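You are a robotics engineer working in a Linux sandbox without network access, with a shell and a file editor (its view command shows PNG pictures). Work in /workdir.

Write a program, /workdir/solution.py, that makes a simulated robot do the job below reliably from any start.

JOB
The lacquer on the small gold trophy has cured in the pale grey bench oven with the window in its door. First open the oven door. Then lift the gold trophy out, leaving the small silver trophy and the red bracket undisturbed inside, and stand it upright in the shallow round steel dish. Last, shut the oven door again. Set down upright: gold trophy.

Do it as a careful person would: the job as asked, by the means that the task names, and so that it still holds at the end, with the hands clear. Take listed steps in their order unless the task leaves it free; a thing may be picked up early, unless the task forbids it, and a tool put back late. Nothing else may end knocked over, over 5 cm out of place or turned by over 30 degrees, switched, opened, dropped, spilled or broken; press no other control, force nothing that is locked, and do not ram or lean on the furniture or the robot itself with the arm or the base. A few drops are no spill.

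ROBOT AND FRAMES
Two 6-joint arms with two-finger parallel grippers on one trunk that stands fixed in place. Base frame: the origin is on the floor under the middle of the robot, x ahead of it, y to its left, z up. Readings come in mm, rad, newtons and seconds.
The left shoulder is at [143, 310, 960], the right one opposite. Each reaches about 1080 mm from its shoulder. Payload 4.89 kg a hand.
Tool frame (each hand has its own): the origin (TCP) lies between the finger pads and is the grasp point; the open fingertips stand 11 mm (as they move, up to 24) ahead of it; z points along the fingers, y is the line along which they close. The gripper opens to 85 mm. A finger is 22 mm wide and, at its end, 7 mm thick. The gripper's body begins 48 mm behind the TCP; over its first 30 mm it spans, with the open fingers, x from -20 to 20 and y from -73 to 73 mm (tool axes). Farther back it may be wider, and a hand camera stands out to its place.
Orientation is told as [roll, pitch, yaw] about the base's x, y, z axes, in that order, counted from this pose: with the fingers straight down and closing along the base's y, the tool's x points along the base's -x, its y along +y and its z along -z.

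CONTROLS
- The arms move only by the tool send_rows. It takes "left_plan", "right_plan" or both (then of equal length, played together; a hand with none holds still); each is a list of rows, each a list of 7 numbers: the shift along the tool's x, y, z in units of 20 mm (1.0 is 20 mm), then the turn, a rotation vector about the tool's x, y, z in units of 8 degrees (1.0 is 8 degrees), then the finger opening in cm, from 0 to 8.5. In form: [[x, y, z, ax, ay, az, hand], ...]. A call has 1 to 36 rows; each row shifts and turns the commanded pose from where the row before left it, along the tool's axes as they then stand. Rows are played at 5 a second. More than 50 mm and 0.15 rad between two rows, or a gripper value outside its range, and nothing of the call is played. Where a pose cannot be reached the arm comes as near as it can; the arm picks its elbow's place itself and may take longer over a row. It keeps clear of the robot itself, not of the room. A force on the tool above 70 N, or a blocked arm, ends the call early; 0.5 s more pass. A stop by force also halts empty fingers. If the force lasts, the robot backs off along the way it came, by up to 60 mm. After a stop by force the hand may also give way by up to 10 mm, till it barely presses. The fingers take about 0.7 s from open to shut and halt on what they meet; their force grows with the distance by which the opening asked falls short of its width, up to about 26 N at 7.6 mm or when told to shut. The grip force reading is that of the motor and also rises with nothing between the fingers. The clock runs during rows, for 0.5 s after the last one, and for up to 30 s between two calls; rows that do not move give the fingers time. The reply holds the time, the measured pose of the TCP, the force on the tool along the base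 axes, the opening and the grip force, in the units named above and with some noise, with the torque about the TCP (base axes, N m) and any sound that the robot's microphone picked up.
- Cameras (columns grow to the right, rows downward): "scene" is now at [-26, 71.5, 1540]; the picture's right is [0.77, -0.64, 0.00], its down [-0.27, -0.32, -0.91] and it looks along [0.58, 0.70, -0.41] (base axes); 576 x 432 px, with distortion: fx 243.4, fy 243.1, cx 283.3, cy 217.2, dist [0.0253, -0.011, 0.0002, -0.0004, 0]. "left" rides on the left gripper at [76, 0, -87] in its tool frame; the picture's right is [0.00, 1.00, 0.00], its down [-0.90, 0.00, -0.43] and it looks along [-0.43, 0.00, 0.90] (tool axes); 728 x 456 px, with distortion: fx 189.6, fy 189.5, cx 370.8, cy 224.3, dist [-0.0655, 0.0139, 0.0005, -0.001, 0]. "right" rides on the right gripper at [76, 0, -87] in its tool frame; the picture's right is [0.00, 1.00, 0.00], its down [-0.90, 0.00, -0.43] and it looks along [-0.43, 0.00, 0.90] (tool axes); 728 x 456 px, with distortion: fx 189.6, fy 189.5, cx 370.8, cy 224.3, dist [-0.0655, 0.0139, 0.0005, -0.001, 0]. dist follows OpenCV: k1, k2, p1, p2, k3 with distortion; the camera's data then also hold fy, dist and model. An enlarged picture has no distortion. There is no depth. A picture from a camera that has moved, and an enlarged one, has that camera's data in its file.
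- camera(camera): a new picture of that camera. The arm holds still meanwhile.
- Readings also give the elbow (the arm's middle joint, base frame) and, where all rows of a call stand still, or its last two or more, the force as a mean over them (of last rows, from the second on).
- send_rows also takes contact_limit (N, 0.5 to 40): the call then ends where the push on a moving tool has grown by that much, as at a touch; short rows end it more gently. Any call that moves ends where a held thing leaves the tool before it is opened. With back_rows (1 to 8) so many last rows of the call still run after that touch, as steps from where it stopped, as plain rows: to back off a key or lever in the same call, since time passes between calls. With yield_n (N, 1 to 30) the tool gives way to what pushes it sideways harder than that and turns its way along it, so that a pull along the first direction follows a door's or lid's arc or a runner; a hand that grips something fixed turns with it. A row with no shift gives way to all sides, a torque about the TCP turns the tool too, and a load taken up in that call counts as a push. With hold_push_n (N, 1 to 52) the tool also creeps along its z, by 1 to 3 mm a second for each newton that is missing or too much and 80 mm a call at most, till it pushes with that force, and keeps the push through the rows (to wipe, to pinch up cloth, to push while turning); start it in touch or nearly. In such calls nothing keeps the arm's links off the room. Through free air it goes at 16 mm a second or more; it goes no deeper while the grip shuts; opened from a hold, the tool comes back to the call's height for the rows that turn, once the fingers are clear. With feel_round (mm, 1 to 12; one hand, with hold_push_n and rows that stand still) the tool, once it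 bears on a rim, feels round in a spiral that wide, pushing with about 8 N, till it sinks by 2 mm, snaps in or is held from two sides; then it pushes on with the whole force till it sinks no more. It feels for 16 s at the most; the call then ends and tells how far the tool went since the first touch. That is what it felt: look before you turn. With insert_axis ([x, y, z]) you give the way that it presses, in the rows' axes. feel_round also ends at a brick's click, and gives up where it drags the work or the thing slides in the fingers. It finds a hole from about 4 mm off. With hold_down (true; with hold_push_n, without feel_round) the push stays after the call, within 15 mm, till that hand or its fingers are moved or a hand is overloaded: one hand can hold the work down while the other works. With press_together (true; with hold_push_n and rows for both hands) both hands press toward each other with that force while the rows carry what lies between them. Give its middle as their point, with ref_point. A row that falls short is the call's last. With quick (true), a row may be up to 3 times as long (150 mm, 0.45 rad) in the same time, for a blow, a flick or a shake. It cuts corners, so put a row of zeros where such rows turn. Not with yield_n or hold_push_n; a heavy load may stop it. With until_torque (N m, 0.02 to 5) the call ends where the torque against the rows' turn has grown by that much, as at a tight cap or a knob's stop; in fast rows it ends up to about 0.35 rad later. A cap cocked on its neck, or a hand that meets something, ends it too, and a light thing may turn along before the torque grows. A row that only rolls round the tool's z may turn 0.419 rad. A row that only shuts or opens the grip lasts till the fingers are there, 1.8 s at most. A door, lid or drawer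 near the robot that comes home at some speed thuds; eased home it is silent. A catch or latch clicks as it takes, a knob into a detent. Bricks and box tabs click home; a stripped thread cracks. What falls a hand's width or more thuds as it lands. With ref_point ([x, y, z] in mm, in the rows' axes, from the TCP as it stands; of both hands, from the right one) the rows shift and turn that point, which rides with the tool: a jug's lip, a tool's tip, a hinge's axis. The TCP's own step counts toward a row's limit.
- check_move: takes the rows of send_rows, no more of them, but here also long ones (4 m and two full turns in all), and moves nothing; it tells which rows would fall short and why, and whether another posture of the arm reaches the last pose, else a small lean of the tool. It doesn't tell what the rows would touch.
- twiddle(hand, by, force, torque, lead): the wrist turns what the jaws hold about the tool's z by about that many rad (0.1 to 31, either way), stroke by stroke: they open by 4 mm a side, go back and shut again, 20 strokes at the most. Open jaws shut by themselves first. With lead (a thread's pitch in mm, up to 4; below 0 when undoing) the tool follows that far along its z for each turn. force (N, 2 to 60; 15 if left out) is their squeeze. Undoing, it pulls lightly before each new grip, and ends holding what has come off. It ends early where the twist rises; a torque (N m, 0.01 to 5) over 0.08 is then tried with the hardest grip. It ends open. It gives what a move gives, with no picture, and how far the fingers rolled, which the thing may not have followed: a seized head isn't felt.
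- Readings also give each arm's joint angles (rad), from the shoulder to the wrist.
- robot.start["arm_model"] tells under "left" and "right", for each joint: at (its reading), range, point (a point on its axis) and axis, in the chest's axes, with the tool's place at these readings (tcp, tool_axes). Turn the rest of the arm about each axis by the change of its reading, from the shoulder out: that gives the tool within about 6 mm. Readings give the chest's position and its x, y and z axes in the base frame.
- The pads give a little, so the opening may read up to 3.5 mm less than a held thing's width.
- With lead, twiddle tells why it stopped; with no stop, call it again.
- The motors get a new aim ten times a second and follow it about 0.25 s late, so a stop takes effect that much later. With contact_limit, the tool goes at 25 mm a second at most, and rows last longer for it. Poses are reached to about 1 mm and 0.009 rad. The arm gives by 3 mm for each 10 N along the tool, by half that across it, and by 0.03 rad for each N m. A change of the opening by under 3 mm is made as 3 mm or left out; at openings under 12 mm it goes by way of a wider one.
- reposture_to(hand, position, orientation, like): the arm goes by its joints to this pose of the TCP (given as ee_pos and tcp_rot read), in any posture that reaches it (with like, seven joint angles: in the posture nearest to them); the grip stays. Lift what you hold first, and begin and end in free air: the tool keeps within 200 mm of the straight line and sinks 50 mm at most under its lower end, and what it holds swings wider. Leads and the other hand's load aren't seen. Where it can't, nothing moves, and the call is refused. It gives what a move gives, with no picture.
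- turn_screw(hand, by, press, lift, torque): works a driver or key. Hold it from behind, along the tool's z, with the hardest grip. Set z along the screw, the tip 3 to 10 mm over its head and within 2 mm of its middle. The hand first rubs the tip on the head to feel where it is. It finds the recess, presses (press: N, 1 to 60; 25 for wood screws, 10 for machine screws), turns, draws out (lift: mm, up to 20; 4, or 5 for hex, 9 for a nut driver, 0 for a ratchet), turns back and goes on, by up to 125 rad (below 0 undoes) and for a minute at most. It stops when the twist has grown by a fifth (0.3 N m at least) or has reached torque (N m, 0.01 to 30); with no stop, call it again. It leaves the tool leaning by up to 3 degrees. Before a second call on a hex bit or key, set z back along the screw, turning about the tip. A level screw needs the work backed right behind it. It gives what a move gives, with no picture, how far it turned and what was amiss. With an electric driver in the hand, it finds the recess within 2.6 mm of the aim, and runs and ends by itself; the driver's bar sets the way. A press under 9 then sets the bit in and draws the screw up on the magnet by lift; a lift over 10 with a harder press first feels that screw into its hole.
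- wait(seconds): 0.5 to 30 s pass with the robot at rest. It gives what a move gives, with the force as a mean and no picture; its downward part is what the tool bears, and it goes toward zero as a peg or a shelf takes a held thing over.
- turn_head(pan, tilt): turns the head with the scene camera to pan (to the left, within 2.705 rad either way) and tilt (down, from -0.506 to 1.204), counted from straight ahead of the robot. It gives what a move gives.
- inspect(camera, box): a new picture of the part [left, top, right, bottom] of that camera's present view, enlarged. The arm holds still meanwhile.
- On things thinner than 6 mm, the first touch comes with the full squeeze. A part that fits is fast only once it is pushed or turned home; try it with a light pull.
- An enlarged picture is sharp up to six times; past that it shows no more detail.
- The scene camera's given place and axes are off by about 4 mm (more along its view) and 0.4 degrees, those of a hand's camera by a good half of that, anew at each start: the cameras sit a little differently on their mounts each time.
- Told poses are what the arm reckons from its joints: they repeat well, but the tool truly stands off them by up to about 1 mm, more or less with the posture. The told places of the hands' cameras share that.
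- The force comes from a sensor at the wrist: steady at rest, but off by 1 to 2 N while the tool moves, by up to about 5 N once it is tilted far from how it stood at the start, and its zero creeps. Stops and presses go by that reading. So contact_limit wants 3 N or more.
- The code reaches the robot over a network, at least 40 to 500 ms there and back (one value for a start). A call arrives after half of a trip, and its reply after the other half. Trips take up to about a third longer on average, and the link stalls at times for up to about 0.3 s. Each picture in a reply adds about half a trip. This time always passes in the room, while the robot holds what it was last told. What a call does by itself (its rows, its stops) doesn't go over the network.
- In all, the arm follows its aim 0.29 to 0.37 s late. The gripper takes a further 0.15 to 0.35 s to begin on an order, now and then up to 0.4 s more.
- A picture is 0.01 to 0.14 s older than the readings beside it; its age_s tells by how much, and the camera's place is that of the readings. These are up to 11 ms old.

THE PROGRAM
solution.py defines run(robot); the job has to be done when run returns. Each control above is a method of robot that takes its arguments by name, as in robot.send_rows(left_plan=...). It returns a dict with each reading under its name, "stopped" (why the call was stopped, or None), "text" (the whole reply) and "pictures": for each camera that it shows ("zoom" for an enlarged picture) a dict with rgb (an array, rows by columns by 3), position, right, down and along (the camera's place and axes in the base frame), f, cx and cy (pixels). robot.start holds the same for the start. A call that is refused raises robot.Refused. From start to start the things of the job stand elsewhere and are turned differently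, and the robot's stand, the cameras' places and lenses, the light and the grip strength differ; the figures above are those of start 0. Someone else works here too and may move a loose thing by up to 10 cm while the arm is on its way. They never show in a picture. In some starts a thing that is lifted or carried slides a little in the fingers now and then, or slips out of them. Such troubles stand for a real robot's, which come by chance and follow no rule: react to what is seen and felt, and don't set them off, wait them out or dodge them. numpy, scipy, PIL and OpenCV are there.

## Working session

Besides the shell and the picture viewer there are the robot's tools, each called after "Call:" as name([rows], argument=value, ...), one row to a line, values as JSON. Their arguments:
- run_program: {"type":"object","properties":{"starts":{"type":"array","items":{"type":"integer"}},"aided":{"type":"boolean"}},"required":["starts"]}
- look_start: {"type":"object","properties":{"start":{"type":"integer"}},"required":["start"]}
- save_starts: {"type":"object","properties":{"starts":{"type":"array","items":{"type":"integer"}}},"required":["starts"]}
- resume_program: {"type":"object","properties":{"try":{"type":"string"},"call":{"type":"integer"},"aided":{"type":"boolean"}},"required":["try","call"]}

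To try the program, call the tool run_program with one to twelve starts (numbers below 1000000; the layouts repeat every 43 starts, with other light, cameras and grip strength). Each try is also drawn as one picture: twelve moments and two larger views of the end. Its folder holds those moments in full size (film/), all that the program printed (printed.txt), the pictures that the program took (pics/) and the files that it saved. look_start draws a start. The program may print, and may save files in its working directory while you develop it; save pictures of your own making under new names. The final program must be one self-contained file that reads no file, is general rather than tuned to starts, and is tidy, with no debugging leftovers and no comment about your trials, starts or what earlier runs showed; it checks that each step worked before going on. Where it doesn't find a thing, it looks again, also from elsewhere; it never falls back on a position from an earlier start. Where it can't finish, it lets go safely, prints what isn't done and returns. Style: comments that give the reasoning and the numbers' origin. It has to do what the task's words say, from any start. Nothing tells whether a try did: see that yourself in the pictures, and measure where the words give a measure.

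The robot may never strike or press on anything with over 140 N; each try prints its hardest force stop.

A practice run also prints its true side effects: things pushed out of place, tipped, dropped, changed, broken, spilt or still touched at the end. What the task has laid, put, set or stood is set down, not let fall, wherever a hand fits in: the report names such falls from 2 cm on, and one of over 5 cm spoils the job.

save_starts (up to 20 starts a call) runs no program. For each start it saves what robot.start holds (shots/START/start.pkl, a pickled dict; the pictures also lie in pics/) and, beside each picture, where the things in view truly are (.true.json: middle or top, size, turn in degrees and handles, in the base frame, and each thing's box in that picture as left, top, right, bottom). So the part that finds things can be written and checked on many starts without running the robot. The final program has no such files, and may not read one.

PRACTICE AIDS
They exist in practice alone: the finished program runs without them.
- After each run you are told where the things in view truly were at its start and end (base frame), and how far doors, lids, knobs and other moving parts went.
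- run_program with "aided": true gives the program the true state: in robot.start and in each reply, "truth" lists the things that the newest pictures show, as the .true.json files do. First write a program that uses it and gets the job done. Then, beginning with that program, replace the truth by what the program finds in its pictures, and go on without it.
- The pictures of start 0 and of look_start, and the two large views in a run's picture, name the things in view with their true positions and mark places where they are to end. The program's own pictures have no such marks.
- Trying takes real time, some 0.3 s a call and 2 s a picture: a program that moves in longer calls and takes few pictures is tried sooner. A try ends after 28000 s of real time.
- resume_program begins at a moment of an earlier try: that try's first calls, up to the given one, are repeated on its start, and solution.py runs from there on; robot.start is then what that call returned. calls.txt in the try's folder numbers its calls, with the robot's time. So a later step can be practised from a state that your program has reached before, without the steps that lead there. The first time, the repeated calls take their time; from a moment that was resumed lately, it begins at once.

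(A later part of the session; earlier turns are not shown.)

```bash
cd /workdir; cat dev/src/1_kin* dev/src/2_room*
```

```text
"""Open the bench oven, stand the gold trophy in the steel dish, shut the oven.

The oven is narrow and its back lies near the end of the arms' reach, so no
fixed way of reaching in will do.  The program therefore

  * finds the oven and the loose things by fitting their outlines to pictures,
  * checks every move of the whole arm against a model of the place,
  * searches both arms and all their postures for the grasp with the most room,
  * and looks and feels after each step whether it did what it should.

Units are mm and rad.  The oven's frame has its origin on the bench under the
door's hinge, x into the oven, y to the left and z up.
"""
import copy
import warnings
from collections import namedtuple
from contextlib import suppress
from dataclasses import dataclass, field, replace
from functools import partial
from itertools import islice

import cv2
import numpy as np
from scipy import sparse
from scipy.sparse.linalg import spsolve
from scipy.spatial import cKDTree
from scipy.spatial.transform import Rotation

UP = np.array([0.0, 0.0, 1.0])
RANDOM = np.random.default_rng(0)


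class Trouble(Exception):
    """A step could not be done; the text tells why."""


def dot(a, b):
    return (a * b).sum(-1)


def unit(vectors):
    return vectors / (np.linalg.norm(vectors, axis=-1, keepdims=True) + 1e-9)


def wrap(angle, middle=0.0):
    return (angle - middle + np.pi) % (2 * np.pi) - np.pi + middle


def turn_z(angle):
    c, s = np.cos(angle), np.sin(angle)
    return np.array([[c, -s, 0.0], [s, c, 0.0], [0.0, 0.0, 1.0]])


def leaning(heading, tilt):
    """The direction that leans from the upright by tilt, toward heading."""
    heading, tilt = np.broadcast_arrays(heading, tilt)
    return np.stack([np.sin(tilt) * np.cos(heading), np.sin(tilt) * np.sin(heading), np.cos(tilt)], -1)


def grid(*axes):
    return np.stack(np.meshgrid(*axes, indexing="ij"), -1).reshape(-1, len(axes)).astype(float)


def box_corners(low, high):
    return grid(*zip(low, high))


def ring(radius, z, count):
    angles = np.arange(count) * 2 * np.pi / count
    return np.c_[radius * np.cos(angles), radius * np.sin(angles), np.full(count, float(z))]


# ---------------------------------------------------------------------------
# Kinematics.  Lengths and ranges are those of robot.start["arm_model"].
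# ---------------------------------------------------------------------------

SIDE = {"left": 1, "right": -1}
OTHER = {"left": "right", "right": "left"}
UPPER_ARM, FOREARM, WRIST_1, WRIST_2, WRIST_3 = 425.0, 392.0, 127.0, 100.0, 242.0
WRIST_OFFSET = 134.0  # the wrist passes the first joint's axis at this distance
JOINT_RANGE = np.array([[-2.967, 2.967], [-1.658, 1.955], [0.035, 2.862],
                        [-1.152, 4.765], [-2.967, 2.967], [-3.054, 3.054]])
FULL_REACH = 816.5  # upper arm and forearm with the elbow at its end
FULL_FOLD = 2.5  # with the elbow bent further, the wrist can meet the upper arm
TOOL_DOWN = np.diag([-1.0, 1.0, -1.0])  # the tool's axes at orientation [0, 0, 0]

# back: the arm leans backward over its shoulder, which puts its bulky first
# wrist joint on the other side of the hand.  over: the wrist stands above a
# level hand, not below it.
Posture = namedtuple("Posture", "hand back over")


def arm_base(hand):
    return np.array([60.0, 420.0 * SIDE[hand], 960.0])


def tool_axes(posture, poses):
    """The tool's axes for poses [x, y, z, yaw, pitch, roll].

    The fingers point along yaw and downward by pitch.  At roll 0 the camera is
    on the side of the wrist, which is the middle of the last joint's range.
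    """
    yaw, pitch = poses[..., 3], poses[..., 4]
    roll = poses[..., 5:6] + (0.0 if posture.over else np.pi)
    cy, sy, cp, sp = np.cos(yaw), np.sin(yaw), np.cos(pitch), np.sin(pitch)
    ahead = np.stack([cy * cp, sy * cp, -sp], -1)
    top = np.stack([cy * sp, sy * sp, cp], -1)
    right = np.stack([sy, -cy, 0 * sy], -1)
    cr, sr = np.cos(roll), np.sin(roll)
    return np.stack([cr * top + sr * right, cr * right - sr * top, ahead], -1)


def axes_from_orientation(orientation):
    return Rotation.from_euler("xyz", orientation).as_matrix() @ TOOL_DOWN


def orientation_from_axes(axes):
    with warnings.catch_warnings():  # a level tool is in gimbal lock; any solution will do
        warnings.simplefilter("ignore")
        return Rotation.from_matrix(axes @ TOOL_DOWN).as_euler("xyz")


# shoulder, elbow, wrist1, wrist2: joint centres.  out: the axis of the arm's
# parallel joints, from wrist2 toward wrist1.  neck: from wrist2 toward the tool.
Links = namedtuple("Links", "shoulder elbow wrist1 wrist2 out neck")


def forward(hand, joints):
    """The tool's position and axes, and the links, for six joint angles."""
    side, (q0, q1, q2, q3, q4, q5) = SIDE[hand], joints
    ahead, left, _ = turn_z(-side * q0).T
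    out, base = side * left, arm_base(hand)
    elbow = base + (WRIST_1 - WRIST_OFFSET) * out + UPPER_ARM * (np.sin(q1) * ahead + np.cos(q1) * UP)
    wrist1 = elbow + FOREARM * (np.sin(q1 + q2) * ahead + np.cos(q1 + q2) * UP)
    neck = np.cos(q1 + q2 - q3) * ahead - np.sin(q1 + q2 - q3) * UP
    z = -out * np.cos(q4) - np.cross(neck, left) * np.sin(q4)
    x = Rotation.from_rotvec(-side * z * q5).apply(-neck)
    links = Links(base, elbow, wrist1, wrist1 - WRIST_1 * out, out, neck)
    return links.wrist2 + WRIST_2 * neck + WRIST_3 * z, np.c_[x, np.cross(z, x), z], links


def inverse(posture, poses):
    """Joint angles and links for many poses, and their slack in mm.

    The slack is negative where a pose is out of reach, beyond a joint's range
    or so near a singularity that the joints would have to race.
    """
    side, base = SIDE[posture.hand], arm_base(posture.hand)
    x, _, z = np.moveaxis(tool_axes(posture, poses * [1, 1, 1, 1, 1, 0]), -1, 0)
    wrist3 = poses[:, :3] - WRIST_3 * z - base
    radius = np.hypot(wrist3[:, 0], wrist3[:, 1])
    skew = np.arcsin(np.minimum(WRIST_OFFSET / radius, 1))
    heading = wrap(np.arctan2(wrist3[:, 1], wrist3[:, 0]) + side * (np.pi - skew if posture.back else skew))
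    ahead = np.c_[np.cos(heading), np.sin(heading), 0 * heading]
    left = np.c_[-ahead[:, 1], ahead[:, 0], 0 * heading]
    out = side * left
    q4 = np.arccos(np.clip(-dot(z, out), -0.9999, 0.9999)) * (1 if posture.over == posture.back else -1)
    neck = np.cross(z, left) / np.sin(q4)[:, None]
    wrist2 = wrist3 - WRIST_2 * neck
    reach = np.hypot(dot(wrist2, ahead), wrist2[:, 2])
    q2 = np.arccos(np.clip((reach ** 2 - UPPER_ARM ** 2 - FOREARM ** 2) / (2 * UPPER_ARM * FOREARM), -1, 1))
    q1 = (np.arctan2(dot(wrist2, ahead), wrist2[:, 2])
          - np.arctan2(FOREARM * np.sin(q2), UPPER_ARM + FOREARM * np.cos(q2)))
    q3 = wrap(q1 + q2 - np.arctan2(-neck[:, 2], dot(neck, ahead)), JOINT_RANGE[3].mean())
    q5 = np.arctan2(side * dot(np.cross(neck, x), z), -dot(neck, x)) - side * poses[:, 5]
    joints = np.c_[-side * heading, q1, q2, q3, q4, q5]

    # These limits are known exactly, so little slack is worth much room: 1 mm of
    # reach as much as 5 mm.  The reach also stands for the stretched elbow's range.
    spare = np.minimum(joints - JOINT_RANGE[:, 0], JOINT_RANGE[:, 1] - joints)
    spare[:, 2] = FULL_FOLD - q2
    slack = np.c_[5 * (FULL_REACH - reach), radius - WRIST_OFFSET - 10,
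                  300 * spare, 200 * (np.abs(np.sin(q4)) - 0.15)]
    elbow = (base + (WRIST_1 - WRIST_OFFSET) * out
             + UPPER_ARM * (np.sin(q1)[:, None] * ahead + np.cos(q1)[:, None] * UP))
    return joints, Links(base, elbow, base + wrist2 + WRIST_1 * out, base + wrist2, out, neck), slack


def poses_of(posture, positions, axes, near=(0.0, 1.2)):
    """The inverse of tool_axes, for many poses.

    A hand may tip on past straight down, so there are two pairs of yaw and pitch
    to choose from; the one closer to near is taken.  The roll is the one that
    the last joint's range allows.
    """
    x, _, ahead = np.moveaxis(axes, -1, 0)
    yaw, pitch = np.arctan2(ahead[:, 1], ahead[:, 0]), -np.arcsin(np.clip(ahead[:, 2], -1, 1))
    pairs = np.array([np.c_[wrap(yaw, near[0]), pitch], np.c_[wrap(yaw + np.pi, near[0]), np.pi - pitch]])
    poses = np.c_[positions, pairs[np.abs(pairs - near).sum(-1).argmin(0), range(len(x))], np.zeros(len(x))]
    top, right, _ = np.moveaxis(tool_axes(posture, poses), -1, 0)
    poses[:, 5] = wrap(np.arctan2(dot(x, right), dot(x, top)), SIDE[posture.hand] * inverse(posture, poses)[0][:, 5])
    return poses


# ---------------------------------------------------------------------------
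# Shapes.  The robot is a set of balls [x, y, z, radius]; the room is a distance
# field.  The robot's outline was gauged by touch and holds to about 2 mm.
# ---------------------------------------------------------------------------

CAMERA_PLACE = np.array([76.0, 0.0, -87.0])  # of a hand's camera, in the tool's frame


def balls(centres, radius):
    return np.c_[np.reshape(centres, (-1, 3)), np.full(np.size(centres) // 3, float(radius))]


def finger_tip(opening):
    """How far the fingertips stand ahead of the TCP."""
    return np.interp(opening, [0, 25, 55, 85], [24, 23, 19, 11])


def hand_balls(opening):
    """Gripper, camera and last wrist joint in the tool's frame."""
    half, tip = opening / 2, finger_tip(opening)
    knuckle = np.array([half + 25, tip - 50])
    heel = np.array([np.interp(opening, [0, 25, 85], [57, 62, 62]), np.interp(opening, [0, 85], [-63, -88])])
    quarter = [(7.5, half + 3.5, tip - 3.5, 4.5), (5.5, half + 5.5, tip - 11, 6),
               (4.5, half + 6.8, tip - 21, 7), (4.5, half + 7, tip - 31, 7),
               (6, half + 16, tip - 41, 8), (6, *knuckle, 8)]
    quarter += [(6, *(knuckle + share * (heel - knuckle)), 7) for share in (0.33, 0.67, 1)]
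    middle = [(0, half + 2, tip - 54, 15), (0, half / 2 + 8, tip / 2 - 62, 17.5), (0, 15, -72, 19.5),
              (0, 26, -90, 19.5), (-41, 5, -96, 13), (-41, 5, -111, 13)]
    return np.vstack([
        [np.multiply(ball, (x, y, 1, 1)) for ball in quarter for x in (1, -1) for y in (1, -1)],
        [np.multiply(ball, (1, y, 1, 1)) for ball in middle for y in (1, -1)],
        balls([(x, y, z) for x, z in ((78, -90), (89, -106), (74, -111)) for y in (5, -5)], 10),
        balls([(44, 0, -112), (60, 0, -106)], 13),
        balls(ring(24, -108, 8), 14), balls([(0, 0, z) for z in (-130, -152, -174)], 38.5),
        balls([(0, 0, z) for z in (-200, -228, -256)], 41.5), balls(ring(25, -284, 8), 17)])


HAND_TABLE = np.array([hand_balls(opening) for opening in range(86)])


def arm_balls(links, ahead):
    """Centres and radii of the balls from the shoulder to the second wrist joint."""
    shoulder, elbow, wrist1, wrist2, out, neck = links
    upper = (elbow + (WRIST_OFFSET - WRIST_1) * out - shoulder) / UPPER_ARM
    fore = (wrist1 - elbow) / FOREARM
    across = np.cross(neck, ahead)
    parts = [(shoulder + 0 * out + k * UP, 82) for k in (0, -80)] + [(shoulder - 120 * out, 86)]
    parts += [(shoulder - 135 * out + k * upper, 54) for k in (110, 160, 210, 260, 310)]
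    parts += [(shoulder - 122 * out + k * upper, 86) for k in (50, 372, 408)]
    parts += [(elbow - 16 * out + k * fore, 70) for k in (-15, 30, 78)]
    parts += [(elbow + k * fore, 42) for k in (150, 185, 220, 255)]
    parts += [(wrist1 + 5 * out + k * fore, 60.5) for k in (-63, -28, 7)]
    parts += [(wrist2 + k * out, 40) for k in (30, 60)] + [(wrist2 + k * neck, 41.5) for k in (-14, 16, 46)]
    parts += [(wrist2 - 42 * neck + u * ahead + v * across, 17) for u, v, _ in ring(25, 0, 8)]
    return np.stack([centre for centre, _ in parts], -2), np.array([radius for _, radius in parts], float)


# Samples of those balls, by their index among the hand's and then the arm's.
HAND_SAMPLE = np.r_[0, 3, 20, 23, 32:36, 44, 47, 48, 51]  # fingertips, knuckles, heels, the box under the hand, camera
ARM_SAMPLE = np.r_[65, 69, -11, -15, -17, -19, -22, -24, -29]  # from the flange back to the upper arm
LONG_BALLS = 21  # so many of the arm's reach up to the first wrist joint


def robot_balls(hand, joints, opening):
    """A whole arm as it stands, in the base frame."""
    position, axes, links = forward(hand, joints)
    on_hand = HAND_TABLE[int(np.clip(opening, 0, 85))]
    return np.r_[np.c_[position + on_hand[:, :3] @ axes.T, on_hand[:, 3]], np.c_[arm_balls(links, axes[:, 2])]]


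# The trophies meet the fingers as a plain cone, from the block's corners to the rim.
TROPHY_HEIGHT, FOOT_RADIUS, RIM_RADIUS = 104.0, 17.5, 23.3
TROPHY_BALLS = np.vstack([balls(ring(12, 5, 6), 5.5), balls(ring(17.5, 98, 8), 6.5),
                          [(0, 0, z, FOOT_RADIUS + 0.056 * z) for z in (20, 38, 58, 80)]])
LYING_TILT, LYING_FOOT = np.radians(87), 16.3  # how that cone lies: its tilt, and the height of the foot's middle
DISH_RADIUS, DISH_HEIGHT, DISH_FLOOR, DISH_FLOOR_RADIUS = 62.0, 27.0, 4.0, 39.0
BENCH_TOP, BENCH_EDGE = 900.0, -180.0  # above the floor; before the hinge
SHELF = 96.0
HANDLE = np.array([-35.0, -330.0, 0.0])  # the upright bar, with the door shut
DOOR_STOP = np.radians(110)

# Boxes (low corner, high corner) in the oven's frame.
DOOR_BOXES = [((0, -360, 18), (24, 0, 330))]
HANDLE_BOXES = [((-40, -335, 112), (-30, -325, 252)), ((-40, -335, 112), (0, -325, 126)),
                ((-40, -335, 238), (0, -325, 252))]
CASE_BOXES = [((27, -30, 0), (380, 0, 330)), ((26, -510, 0), (380, -330, 330)), ((27, -510, 300), (380, 0, 330))]
FIXED_BOXES = CASE_BOXES + [
    ((BENCH_EDGE, -3000, -BENCH_TOP), (600, 3000, 0)),  # bench
    ((28, -510, 0), (380, 0, 48)), ((49, -510, 0), (380, 0, SHELF)),  # floor; shelf and all below it
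    ((345, -3000, 0), (600, 3000, 2000)), ((220, -200, 330), (380, 0, 400)),  # back and wall; flue
    ((-4, -462, 173), (27, -408, 227)), ((8, -480, 42), (27, -390, 78)),  # dial and buttons, with a margin
    # Keep out of the rest of the bench, where other people's things stand.
    ((50, -3000, 0), (600, -705, 90)), ((120, -3000, 0), (600, -770, 330)), ((-180, -3000, 0), (600, -1010, 170)),
    ((-130, 210, 0), (600, 3000, 30)), ((50, 310, 0), (600, 3000, 260))]

# The robot's own body in the base frame: the trunk with the head as a rod, and the stand.
TRUNK = (np.array([-80.0, 0.0, 300.0]), np.array([-80.0, 0.0, 1560.0]), 150.0)
STAND = ((-400, -540, 0), (170, 540, 855))


class Trophy(namedtuple("Trophy", "foot axis", defaults=[UP])):
    """The middle of its foot, and the direction from there to its cup."""

    @property
    def stands(self):
        return self.axis[2] == 1

    @property
    def middle(self):
        return self.foot + TROPHY_HEIGHT / 2 * self.axis

    @property
    def on_shelf(self):
        return self.middle[2] > SHELF

    @property
    def axes(self):
        """Its own frame.  x is the way a hand would come: level if it stands, downward if it lies."""
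        ahead = np.array([0.1, 0.0, -1.0])
        ahead = unit(ahead - ahead @ self.axis * self.axis)
        return np.c_[ahead, np.cross(self.axis, ahead), self.axis]


def corner_distance(*gaps):
    """Signed distance to a shape that is bounded on its own along each of several axes."""
    outside = sum(np.maximum(gap, 0) ** 2 for gap in gaps)
    return np.sqrt(outside) + np.minimum(np.maximum.reduce(gaps), 0)


def box_distance(points, low, high):
    return corner_distance(*(np.maximum(a - p, p - b) for p, a, b in zip(points, low, high)))


def rod_distance(points, start, end, radius):
    along, offset = end - start, points - start
    share = np.clip(dot(offset, along) / dot(along, along), 0, 1)
    return np.linalg.norm(offset - share[..., None] * along, axis=-1) - radius


def turned(points, origin, angle):
    """Points [x, y, z] as seen from a frame that stands at origin and is turned about z."""
    x, y = points[0] - np.float32(origin[0]), points[1] - np.float32(origin[1])
    c, s = np.float32(np.cos(angle)), np.float32(np.sin(angle))
    return c * x + s * y, c * y - s * x, points[2]


def trophy_distance(points, trophy):
    x, y, z = np.tensordot(np.float32(trophy.axes.T), points - np.float32(trophy.foot)[:, None, None], 1)
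    radius = FOOT_RADIUS + (RIM_RADIUS - FOOT_RADIUS) * np.clip(z / (TROPHY_HEIGHT - 3), 0, 1)
    return corner_distance(np.hypot(x, y) - radius, np.maximum(-z, z - TROPHY_HEIGHT))


def dish_distance(points, floor):
    radius, z = np.hypot(*turned(points, floor, 0)[:2]), points[2]
    to_wall = 0.77 * (DISH_FLOOR_RADIUS - radius) + 0.64 * (z - DISH_FLOOR)  # the wall rises at 50 degrees
    return corner_distance(radius - DISH_RADIUS, np.maximum(z - DISH_HEIGHT, np.minimum(z - DISH_FLOOR, to_wall)))


def ball_distance(points, centres, radii):
    """From points to the nearest of some balls, for each of many poses."""
    squares = dot(points, points)[:, :, None] + dot(centres, centres)[:, None] - 2 * points @ centres.transpose(0, 2, 1)
    return (np.sqrt(np.maximum(squares, 0)) - radii).min(-1)


@dataclass
class Room:
    """What is known of the place.  The things are given in the oven's frame."""
    origin: np.ndarray  # of the oven's frame, in the base frame
    yaw: float
    door: float = 0.0  # how far it is open; may be one angle for each pose tested
    gold: Trophy = None
    silver: Trophy = None
    bracket: np.ndarray = None  # x, y and turn
    dish: np.ndarray = None  # the middle of its floor
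    handle_held: bool = False
    parked: dict = field(default_factory=dict)  # joint angles of the arms as they stand

    def to_base(self, points):
        return self.origin + np.asarray(points, float) @ turn_z(self.yaw).T

    def to_oven(self, points):
        return (np.asarray(points, float) - self.origin) @ turn_z(self.yaw)

    def handle_angle(self, points):
        """The door's angle at which its handle is at these points of the base frame."""
        x, y, _ = self.to_oven(points).T
        return wrap(np.arctan2(HANDLE[1], HANDLE[0]) - np.arctan2(y, x), DOOR_STOP / 2)

    def distance(self, points):
        """From points of the base frame, shaped (poses, balls, 3), to the nearest thing."""
        points = np.ascontiguousarray(np.moveaxis(self.to_oven(points), -1, 0), np.float32)
        on_door = turned(points, (0, 0), -np.reshape(self.door, (-1, 1)))
        found = [box_distance(points, *box) for box in FIXED_BOXES]
        found += [box_distance(on_door, *box) for box in DOOR_BOXES + HANDLE_BOXES[self.handle_held:]]
        if self.gold is not None:
            found.append(trophy_distance(points, self.gold) + 1.5)  # brushing this one does no harm
        if self.silver is not None:
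            found.append(trophy_distance(points, self.silver))
        if self.bracket is not None:
            local = turned(points, self.bracket, self.bracket[2])
            found.append(box_distance(local, (-40, -20, SHELF), (40, 20, SHELF + 45)))
        if self.dish is not None:
            found.append(dish_distance(points, self.dish))
        return np.minimum.reduce(found)

    def gaps(self, posture, poses, opening, load=None):
        """The room that each part of an arm has at each pose, and the pose's slack.

        load: balls in the tool's frame for what the hand carries.
        """
        _, links, slack = inverse(posture, poses)
        axes = tool_axes(posture, poses)
        hand = HAND_TABLE[np.broadcast_to(np.round(opening).astype(int), len(poses))]
        if load is not None:
            hand = np.concatenate([hand, np.broadcast_to(load, (len(poses), *load.shape[-2:]))], 1)
        on_hand = poses[:, None, :3] + hand[..., :3] @ axes.transpose(0, 2, 1)
        on_arm, arm_radii = arm_balls(links, axes[..., 2])
        centres = np.concatenate([on_hand, on_arm], 1)
        radii = np.r_[hand[0, :, 3], arm_radii]
        to_room = self.distance(centres) - radii

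        # The robot guards against meeting itself, so a sample of the balls is
        # enough here to keep the plan from running into that guard.
        rods = [TRUNK]
        if OTHER[posture.hand] in self.parked:
            tcp, _, other = forward(OTHER[posture.hand], self.parked[OTHER[posture.hand]])
            rods += [(other.shoulder - 125 * other.out, other.elbow - 118 * other.out, 90),
                     (other.elbow, other.wrist1, 70), (other.wrist2, other.wrist2 + WRIST_2 * other.neck, 70),
                     (other.wrist2 + WRIST_2 * other.neck, tcp, 90)]
        some = np.r_[HAND_SAMPLE, ARM_SAMPLE]
        to_body = np.minimum.reduce([rod_distance(centres[:, some], *rod) for rod in rods]
                                    + [box_distance(np.moveaxis(centres[:, some], -1, 0), *STAND)]) - radii[some]
        to_arm = ball_distance(on_hand[:, HAND_SAMPLE], on_arm[:, :LONG_BALLS], arm_radii[:LONG_BALLS]) - radii[HAND_SAMPLE]
        return np.c_[to_room, to_body - 5, to_arm - 12, slack]

    def clearance(self, posture, poses, opening, load=None):
        return self.gaps(posture, poses, opening, load).min(1)
```

```bash
cd /workdir; cat dev/src/3_plan*
```

```text
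# ---------------------------------------------------------------------------
# Paths.  A path is an array of poses; gaps is a function as Room.gaps of poses.
# ---------------------------------------------------------------------------

POSE_SCALE = np.array([1, 1, 1, 220, 220, 140.0])  # how far a turn by 1 rad moves the hand's parts
LEAST_ROOM = 0.3  # no path is taken that has less


def lengths(steps):
    return np.linalg.norm(steps * POSE_SCALE, axis=-1)


def straight(start, goal, step):
    return np.linspace(start, goal, int(lengths(goal - start) / step) + 2)


def respace(path, steps):
    """The same path with its poses apart by about steps, given for each old pose."""
    steps = np.broadcast_to(steps, len(path))
    count = np.r_[0, np.cumsum(lengths(np.diff(path, axis=0)) * (1 / steps[1:] + 1 / steps[:-1]) / 2)]
    marks = np.linspace(0, count[-1], int(count[-1]) + 3)
    return np.array([np.interp(marks, count, column) for column in path.T]).T


def free_steps(gaps, lines, floor):
    """How many poses of each line have at least floor of room, counted from its beginning."""
    free = gaps(lines.reshape(-1, 6)).min(1).reshape(lines.shape[:2]) >= floor
    return np.cumprod(free, axis=1).sum(1)


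def least_room(gaps, path):
    return gaps(respace(path, 3.0)).min()


def is_free(gaps, start, goal, floor):
    line = straight(start, goal, 8)
    return all(gaps(poses).min() >= floor for poses in (line[::6], line))  # a coarse test settles most


def explore(gaps, start, goal, floor, rounds):
    """A rough path with at least floor of room, from two random trees, or None."""
    def branch(tree, node):
        return [] if node < 0 else branch(tree, parents[tree][node]) + [nodes[tree][node]]

    nodes, parents, tried = [start[None], goal[None]], [[-1], [-1]], set()
    margin = np.array([250, 250, 200, 0.7, 0.5, 0.5])
    low, high = np.minimum(start, goal) - margin, np.maximum(start, goal) + margin
    for turn in range(rounds):
        tree = turn % 2
        own, other = nodes[tree], nodes[1 - tree]
        index = cKDTree(own * POSE_SCALE)
        apart, nearest = index.query(other[-300:] * POSE_SCALE)
        pairs = np.c_[nearest, np.arange(len(other))[-300:]][np.argsort(apart), ::1 - 2 * tree]
        for a, b in [pair for pair in map(tuple, pairs) if pair not in tried][:3]:
            tried.add((a, b))
            if is_free(gaps, nodes[0][a], nodes[1][b], floor):
                return np.array(branch(0, a) + branch(1, b)[::-1])
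        # Aims lie anywhere, or near the tree, where a narrow way is found sooner.
        near = own[RANDOM.integers(len(own), size=100)]
        aims = np.r_[RANDOM.uniform(low, high, (30, 6)), near + RANDOM.normal(0, 40, near.shape) / POSE_SCALE]
        roots = index.query(aims * POSE_SCALE)[1]
        steps = aims - own[roots]
        steps *= (RANDOM.uniform(2, 12, len(aims)) / lengths(steps))[:, None]
        lines = own[roots, None] + np.arange(1, 6)[:, None] * steps[:, None]
        reached = free_steps(gaps, lines, floor)
        grown = np.flatnonzero(reached)
        nodes[tree] = np.r_[own, lines[grown, reached[grown] - 1]]
        parents[tree] += list(roots[grown])
    return None


def shorten(gaps, path, floor):
    """Leave out the corners that a straight line can skip."""
    kept = [0]
    while kept[-1] < len(path) - 1:
        ends = range(len(path) - 1, kept[-1] + 1, -1)
        kept.append(next((k for k in ends if is_free(gaps, path[kept[-1]], path[k], floor)), kept[-1] + 1))
    return path[kept]


def relax(gaps, path, rounds):
    """Pull a path taut while all that is near pushes it away (Newton's method).

    The push grows with the fourth power of nearness: in the open the path keeps
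    some 40 mm off, and in a narrow place it takes the middle.
    """
    def nearness(gap):
        """The cost of a gap with its slope and bend; inside a thing it goes on as a parabola."""
        distance, depth = np.maximum(gap, 0) + 6, np.maximum(-gap, 0)
        cost = 0.08 * (40 / distance) ** 4
        slope, bend = -4 * cost / distance, 20 * cost / distance ** 2
        return cost - slope * depth + bend * depth ** 2 / 2, slope - bend * depth, bend

    def energy(path):
        return (lengths(np.diff(path, axis=0)) ** 2 / spans).sum() / 2 + shares @ nearness(gaps(path[1:-1]))[0].sum(1)

    path = respace(path, 10.0)
    most = 2 * len(path) + 20
    for _ in range(rounds):
        path = respace(path, np.clip(gaps(path).min(1), 7, 30))
        inner, count = path[1:-1], len(path) - 2
        if count > most:  # it is caught in something and only gets longer
            break
        steps = np.diff(path, axis=0) * POSE_SCALE
        spans = np.linalg.norm(steps, axis=1) + 1e-6
        shares = (spans[1:] + spans[:-1]) / 2
        nudges = np.r_[np.zeros((1, 6)), np.diag(0.5 / POSE_SCALE)]
        probed = gaps((inner + nudges[:, None]).reshape(-1, 6)).reshape(7, count, -1)
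        slopes = np.clip((probed[1:] - probed[0]) / 0.5, -8, 8)  # a joint's angle may jump
        _, push, stiffness = (term * shares[:, None] for term in nearness(probed[0]))
        headings = steps / spans[:, None]
        gradient = np.einsum("inm,nm->ni", slopes, push) + headings[:-1] - headings[1:]
        blocks = np.einsum("inm,jnm,nm->nij", slopes, slopes, stiffness)
        along = headings[:-1] + headings[1:]  # poses must not slide along the path, past a narrow place
        blocks += along[:, :, None] * along[:, None] * (1 + 10 * np.einsum("nii->n", blocks))[:, None, None]
        pull = np.repeat(1 / spans, 6)
        hessian = (sparse.block_diag(blocks)
                   + sparse.diags([pull[6:] + pull[:-6] + 1e-4, -pull[6:-6], -pull[6:-6]], [0, 6, -6], (6 * count,) * 2))
        shift = -spsolve(hessian.tocsc(), gradient.ravel()).reshape(count, 6)
        shift *= np.minimum(1, 30 / (np.linalg.norm(shift, axis=1, keepdims=True) + 1e-9))
        shift = np.pad(shift / POSE_SCALE, ((1, 1), (0, 0)))
        better = min((path + size * shift for size in (1.5, 0.6, 0.2, 0.05, 0)), key=energy)
        path, moved = better, lengths(better - path).max()
        if moved < 0.1:
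            break
    return path


def find_path(gaps, start, goal, hint=None):
    """A smooth path with much room, its poses the closer the less room they have; or None.

    hint: a path that led nearly from start to goal before.
    """
    def rough_paths():
        if hint is not None:
            yield np.r_[[start], hint[1:-1], [goal]]
        # Searching among slightly shrunken obstacles widens the narrow ways; relax restores the room.
        for floor, rounds in ((8, 60), (0, 100), (-4, 200), (-7, 200), (-4, 300)):
            floor = min(floor, ends - 4)
            rough = explore(gaps, start, goal, floor, rounds)
            if rough is not None:
                yield shorten(gaps, rough, floor)

    ends = gaps(np.array([start, goal])).min()
    best, best_room = None, min(LEAST_ROOM, ends - 1)
    for rough in rough_paths():
        path = relax(gaps, rough, rounds=50)
        room = least_room(gaps, path)
        if room > best_room:
            best, best_room = path, room
        if room > min(0.6 * ends, ends - 1, 7):
            break
    return None if best is None else respace(best, np.clip(1.2 * gaps(best).min(1), 5, 30))


def evolve(merit, low, high, first=600, rounds=14):
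    """The best values between low and high for merit, and their merit."""
    low, high = np.array(low, float), np.array(high, float)
    values = RANDOM.uniform(low, high, (first, len(low)))
    merits = merit(values)
    for spread in np.geomspace(0.12, 0.004, rounds):
        best = np.argsort(-merits)[:14]
        values, merits = values[best], merits[best]
        # Differences between good values lead along the narrow valleys.
        a, b, c = values[RANDOM.integers(len(values), size=(3, 140))]
        young = a + RANDOM.normal(0, 0.6, (140, 1)) * (b - c) + RANDOM.normal(0, spread, a.shape) * (high - low)
        young = np.clip(young, low, high)
        values, merits = np.r_[values, young], np.r_[merits, merit(young)]
    return values[merits.argmax()], merits.max()


def comfort(room):
    """What so much room is worth: much at first, little beyond a finger's width."""
    return np.where(room > 0, -30 / (np.abs(room) + 2), -15 + 7.5 * room)


# ---------------------------------------------------------------------------
# Taking the gold trophy and putting it down
# ---------------------------------------------------------------------------

POSTURES = [Posture(hand, back, over) for back in (False, True) for hand in SIDE for over in (True, False)]
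FORWARD_POSTURES = POSTURES[:4]
GRIP_WIDTH = 40.0  # about where the fingers stand on the trophy
LEAST_GRIP = 12.0  # any narrower, they do not have it
LET_GO_WIDTH = 54.0  # a little wider than its rim

# The angles are those of a pose, in the trophy's own frame.  height: above its
# foot, where the tool's axis meets the trophy's.  short: how far the TCP stays
# short of that point.  opening: of the fingers on the way in.
Grasp = namedtuple("Grasp", "posture yaw pitch roll height short opening")

# place: the trophy as it is to be put down.  way_in: from the arm's home to the
# grasp.  way_out: from just above the grasp to just above the place.  room: the
# least on either way.
Plan = namedtuple("Plan", "grasp place way_in way_out room")


def home_joints(posture):
    """Joint angles in free air, above the oven and its door, from which an arm sets out."""
    if posture.back:
        return np.array([-2.6, -0.6, 0.5, *((4.3, 1.2) if posture.over else (1.9, -1.2)), 0])
    return np.array([0.09, *((-0.3, 1.36, -0.91, -1.66) if posture.over else (-0.62, 2.02, 2.57, 1.66)), 0])


def home_pose(posture):
    position, axes, _ = forward(posture.hand, home_joints(posture))
    return poses_of(posture, position[None], axes[None])[0]


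def grasp_poses(room, grasp, trophy):
    """The poses in which a grasp holds a trophy; the fields of grasp may be arrays."""
    yaw, pitch, roll, height, short = np.reshape(np.broadcast_arrays(*grasp[1:6]), (5, -1))
    own = tool_axes(grasp.posture, np.c_[np.zeros((len(yaw), 3)), yaw, pitch, roll])
    axes = turn_z(room.yaw) @ trophy.axes @ own
    position = room.to_base(trophy.foot + height[:, None] * trophy.axis) - short[:, None] * axes[..., 2]
    return np.c_[position, room.yaw + yaw, pitch, roll] if trophy.stands else poses_of(grasp.posture, position, axes)


def in_hand(grasp):
    """The feet and axes of held trophies in the tool's frame; the fields of grasp may be arrays."""
    pitch, roll, height, short = np.reshape(np.broadcast_arrays(*grasp[2:6]), (4, -1))
    axes = tool_axes(grasp.posture, np.c_[np.zeros((len(pitch), 4)), pitch, roll])[:, 2]
    return short[:, None] * UP - height[:, None] * axes, axes


def load_of(grasp):
    """The held trophy as balls in the tool's frame."""
    held = Trophy(*(part[0] for part in in_hand(grasp)))
    return np.c_[held.foot + TROPHY_BALLS[:, :3] @ held.axes.T, TROPHY_BALLS[:, 3]]


def insecurity(grasp, stands):
    """What speaks against a grasp, in the units of comfort.

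    The pads should cover the cone well and close square to it.  They are 22 mm
    wide and end 21 mm beyond the TCP.  A standing trophy hangs best from high
    up; a lying one is taken deep and near its centre of weight, or it would swing.
    """
    tilt = np.abs(grasp.roll - np.pi * np.round(grasp.roll / np.pi))
    upper_pad = grasp.height + RIM_RADIUS * np.sin(tilt)
    balance = np.maximum(78 - grasp.height, 0) / 45 if stands else (grasp.height - 60) / 14
    return ((np.maximum(grasp.short - 3, 0) / (12 if stands else 6)) ** 3 + (tilt / 0.14) ** 2
            + (np.maximum(upper_pad - 92, 0) / 12) ** 4 + balance ** 2)


def best_grasp(room, posture, place=None):
    """The best grasp of the gold trophy in a posture, and its merit.

    With a place, the same hold must be able to put the trophy there.
    """
    emptied = replace(room, gold=None)

    def merit(values):
        grasp = Grasp(posture, *values.T[:6])
        poses = grasp_poses(room, grasp, room.gold)
        worth = comfort(np.minimum(room.clearance(posture, poses, grasp.opening),
                                   emptied.clearance(posture, poses, GRIP_WIDTH)))
        if place is not None:
            there = grasp_poses(room, grasp._replace(yaw=values[:, 6]), place)
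            worth += comfort(emptied.clearance(posture, there, LET_GO_WIDTH + 6))
        return worth - insecurity(grasp, room.gold.stands)

    pitches = (-0.45, 0.8) if room.gold.stands else (-1.3, 1.3)
    found = []
    for roll in (0, np.pi, -np.pi):  # the camera may be above or below the hand
        values, worth = evolve(merit, [-1.35, pitches[0], roll - 0.3, 25, -4, 44, -1.4],
                               [1.35, pitches[1], roll + 0.3, 110, 31, 85, 1.4])
        found.append((Grasp(posture, *values[:6]), worth))
    return max(found, key=lambda pair: pair[1])


def set_down_pose(room, grasp, place):
    """The pose with the most room in which this hold puts the trophy in a place, and that room."""
    yaws = np.arange(-1.5, 1.5, 0.03)
    poses = grasp_poses(room, grasp._replace(yaw=yaws), place)
    rooms = replace(room, gold=None).clearance(grasp.posture, poses, LET_GO_WIDTH)
    best = np.argmax(np.minimum(rooms, 30) - 2 * np.abs(yaws))
    return poses[best], rooms[best]


def free_places(room):
    """Where the gold trophy could be put down for a while, the handiest first.

    One that stands in the oven may go nearer to the shelf's front.  On the bench,
    one that has fallen may also be laid down again, turned another way.
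    """
    places = [Trophy(foot) for foot in grid([-70], range(-560, -100, 90), [0])]
    if not room.gold.stands:
        places += [Trophy(place.foot + LYING_FOOT * UP - TROPHY_HEIGHT / 2 * axis * (1, 1, 0), axis)
                   for place in places for axis in leaning(np.arange(4) * np.pi / 2, LYING_TILT)]
    elif room.gold.on_shelf:
        places += [Trophy(foot) for foot in grid(range(60, 230, 20), range(-290, -60, 20), [SHELF])]
    above = np.array([[place.foot + height * place.axis + 25 * UP for height in (20, 60, 80)] for place in places])
    free = replace(room, gold=None).distance(room.to_base(above)).min(1)
    ease = [min(gap, 60) - (0.25 * place.foot[0] if place.on_shelf else 30) for gap, place in zip(free, places)]
    return [places[k] for k in np.argsort(ease)[::-1] if free[k] > 36]


def resting_places(room, grasp):
    """Places that this hold can reach and from which another grasp leads to the dish, the good ones first."""
    tested, poor = [room.gold], []
    for place in free_places(room):
        if any(np.linalg.norm(place.foot - other.foot) < 45 for other in tested):
            continue
        room_there = set_down_pose(room, grasp, place)[1]
        if room_there > 3:
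            tested.append(place)
            there = replace(room, gold=place)
            merit = comfort(room_there) + max(best_grasp(there, posture, Trophy(room.dish))[1] for posture in FORWARD_POSTURES)
            if merit > -7:
                yield place
            elif merit > -20:
                poor.append((merit, place))
    yield from (place for _, place in sorted(poor, key=lambda pair: -pair[0]))


def grasp_options(room):
    """Ways to move the trophy, best first: a grasp and the places to which it could bring it."""
    def searched(posture, place):
        found = best_grasp(room, posture, place)
        if -60 < found[1] < -4:  # near the limit it pays to search longer
            found = max([found] + [best_grasp(room, posture, place) for _ in range(3)], key=lambda pair: pair[1])
        return found

    def usable(options):
        for grasp, _, direct in sorted(options, key=lambda option: -option[1]):
            if room.clearance(grasp.posture, grasp_poses(room, grasp, room.gold), grasp.opening)[0] > LEAST_ROOM:
                if not direct:
                    yield grasp, resting_places(room, grasp)
                elif set_down_pose(room, grasp, dish)[1] > 3:
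                    yield grasp, [dish]

    dish = Trophy(room.dish)
    options = [(*searched(posture, dish), True) for posture in FORWARD_POSTURES]
    good = -5 if room.gold.stands else -9  # fingertips that take a lying trophy are always near the bench
    yield from usable([option for option in options if option[1] > good])
    options = [option for option in options if option[1] <= good]
    # Taking it twice is slower and gives more chances to go wrong, so it must gain something.
    for posture in POSTURES:
        grasp, merit = searched(posture, None)
        options.append((grasp, merit - 3 - 0.7 * posture.back, False))
    yield from usable(options)


def carry_gaps(room, grasp):
    """Gaps for a hand that holds the trophy.

    Two more, which never close, draw the trophy down to the bench and away from
    its edge, so that it would not fall far if it slipped.
    """
    emptied, load = replace(room, gold=None), load_of(grasp)

    def gaps(poses):
        x, _, z = room.to_oven(poses[:, :3]).T
        return np.c_[emptied.gaps(grasp.posture, poses, GRIP_WIDTH, load),
                     10 + 40 * np.exp(-z / 130), 10 * np.exp(np.clip((x - BENCH_EDGE) / 80, 0, 3))]

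    return gaps


def raised(room, grasp, pose, on_shelf):
    """A pose that holds the trophy clear of its support: by a little in the oven, else above the dish's rim."""
    rise = 8 if on_shelf else DISH_HEIGHT + 5
    above, gaps = pose + [0, 0, rise, 0, 0, 0], carry_gaps(room, grasp)
    if gaps(above[None]).min() > 9:
        return above
    scope = np.r_[[0.6 * rise] * 3, [0.02] * 3]
    return above + evolve(lambda shifts: np.minimum(gaps(above + shifts).min(1), 9) - 0.1 * lengths(shifts),
                          -scope, scope, 100, 5)[0]


def plans(room):
    """Plans to bring the gold trophy to the dish, or a step nearer to that."""
    for grasp, places in grasp_options(room):
        gaps_in, gaps_out = partial(room.gaps, grasp.posture, opening=grasp.opening), carry_gaps(room, grasp)
        pose = grasp_poses(room, grasp, room.gold)[0]
        lifted = raised(room, grasp, pose, room.gold.on_shelf)
        way_in = find_path(gaps_in, home_pose(grasp.posture), pose)
        if way_in is None or gaps_out(lifted[None]).min() < LEAST_ROOM:
            continue
        for place in islice(places, 6):
            hover = raised(room, grasp, set_down_pose(room, grasp, place)[0], place.on_shelf)
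            way_out = find_path(gaps_out, lifted, hover)
            if way_out is not None:
                room_in, room_out = least_room(gaps_in, way_in), least_room(gaps_out, way_out)
                yield Plan(grasp, place, way_in, way_out, min(room_in, room_out))
                if room_out > room_in:  # then another place would gain nothing
                    break


def plan_fetch(room):
    """The first plan with more room than the pictures are off, else the roomiest; None if there is none."""
    narrow = []
    for _ in range(2):  # the search is a random one, so it may do better a second time
        for plan in plans(room):
            if plan.room > 2.5:
                return plan
            narrow.append(plan)
    return max(narrow, key=lambda plan: plan.room, default=None)


def lookout(room, posture, eye, target, roll, opening):
    """A roomy pose that has the hand's camera near eye with target in its view, or None."""
    def poses(changes):
        eyes = room.to_base(eye + changes[:, :3])
        ahead = room.to_base(target) - eyes
        angles = np.c_[np.arctan2(ahead[:, 1], ahead[:, 0]), np.arctan2(-ahead[:, 2], np.hypot(*ahead.T[:2])),
                       np.full(len(eyes), roll)] + changes[:, 3:]
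        return np.c_[eyes - tool_axes(posture, np.c_[eyes, angles]) @ CAMERA_PLACE, angles]

    def merit(changes):
        return np.minimum(room.clearance(posture, poses(changes), opening), 35) - 0.1 * lengths(changes)

    freedom = np.array([120, 120, 70, 0.35, 0.35, 0.6])
    pose = poses(evolve(merit, -freedom, freedom, 300, 6)[0][None])
    return pose[0] if room.clearance(posture, pose, opening)[0] > 15 else None


# ---------------------------------------------------------------------------
# The door
# ---------------------------------------------------------------------------

HANDLE_OPENING = 30.0  # 10 mm on each side of the bar, and a finger still fits between bar and door
HANDLE_MIDDLE = 182.0

# poses: where the hand holds the bar at each of the door's angles.
Swing = namedtuple("Swing", "posture angles poses merit")


def swing_for(room, posture, pitch, angles):
    """The best way for one hand to hold the bar over these angles, as far as it can.

    The round bar turns freely in the pads, so the hand's yaw is free at each
    angle; dynamic programming picks the smooth course with the most room.
    """
    yaws = room.yaw + np.arange(-2.6, 1.3, 0.06)
    poses = np.zeros((len(angles), len(yaws), 6))
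    poses[..., :3] = room.to_base([turn_z(-angle) @ HANDLE + HANDLE_MIDDLE * UP for angle in angles])[:, None]
    poses[..., 3], poses[..., 4] = yaws, pitch
    swinging = replace(room, door=np.repeat(angles, len(yaws)), handle_held=True)
    rooms = swinging.clearance(posture, poses.reshape(-1, 6), HANDLE_OPENING).reshape(poses.shape[:2])
    worth = np.where(rooms > 3, comfort(rooms) - pitch, -np.inf)  # a level hand pulls best
    jump = np.abs(np.subtract.outer(np.arange(len(yaws)), np.arange(len(yaws))))
    toll = np.where(jump <= 2, 0.15 * jump ** 2, np.inf)
    total, links = worth[0], []
    for row in worth[1:]:
        options = total - toll
        if not np.isfinite(options.max(1) + row).any():
            break
        links.append(options.argmax(1))
        total = options.max(1) + row
    if not np.isfinite(total).any():
        return Swing(posture, angles[:0], poses[:0, 0], -np.inf)
    course = [total.argmax()]
    for link in links[::-1]:
        course.insert(0, link[course[0]])
    poses = poses[range(len(course)), course]
    for _ in range(3):  # round off the steps from yaw to yaw
        poses[1:-1, 3] = (poses[:-2, 3] + 2 * poses[1:-1, 3] + poses[2:, 3]) / 4
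    return Swing(posture, angles[:len(course)], poses, total.max() / len(course))


def swings(room, goal):
    """The ways to swing the door toward the angle goal, the farthest and roomiest first."""
    angles = np.linspace(room.door, goal, int(abs(goal - room.door) / 0.04) + 2)
    found = [swing_for(room, posture, pitch, angles)
             for posture in FORWARD_POSTURES for pitch in (0.0, 0.3, 0.6, 0.9)]
    # A change of posture takes a little time, so the arm's first one wins a tie.
    return sorted((swing for swing in found if len(swing.angles) > 1),
                  key=lambda swing: -0.3 * len(swing.angles) - swing.merit + 0.3 * swing.posture.over)


def in_sweep(point, door):
    """Whether a trophy with its middle at point could be met by the door, as it shuts from this angle."""
    along, _, _ = turn_z(door) @ point
    return point[0] < 27 and along > -TROPHY_HEIGHT / 2 and np.hypot(*point[:2]) < 362 + RIM_RADIUS
```

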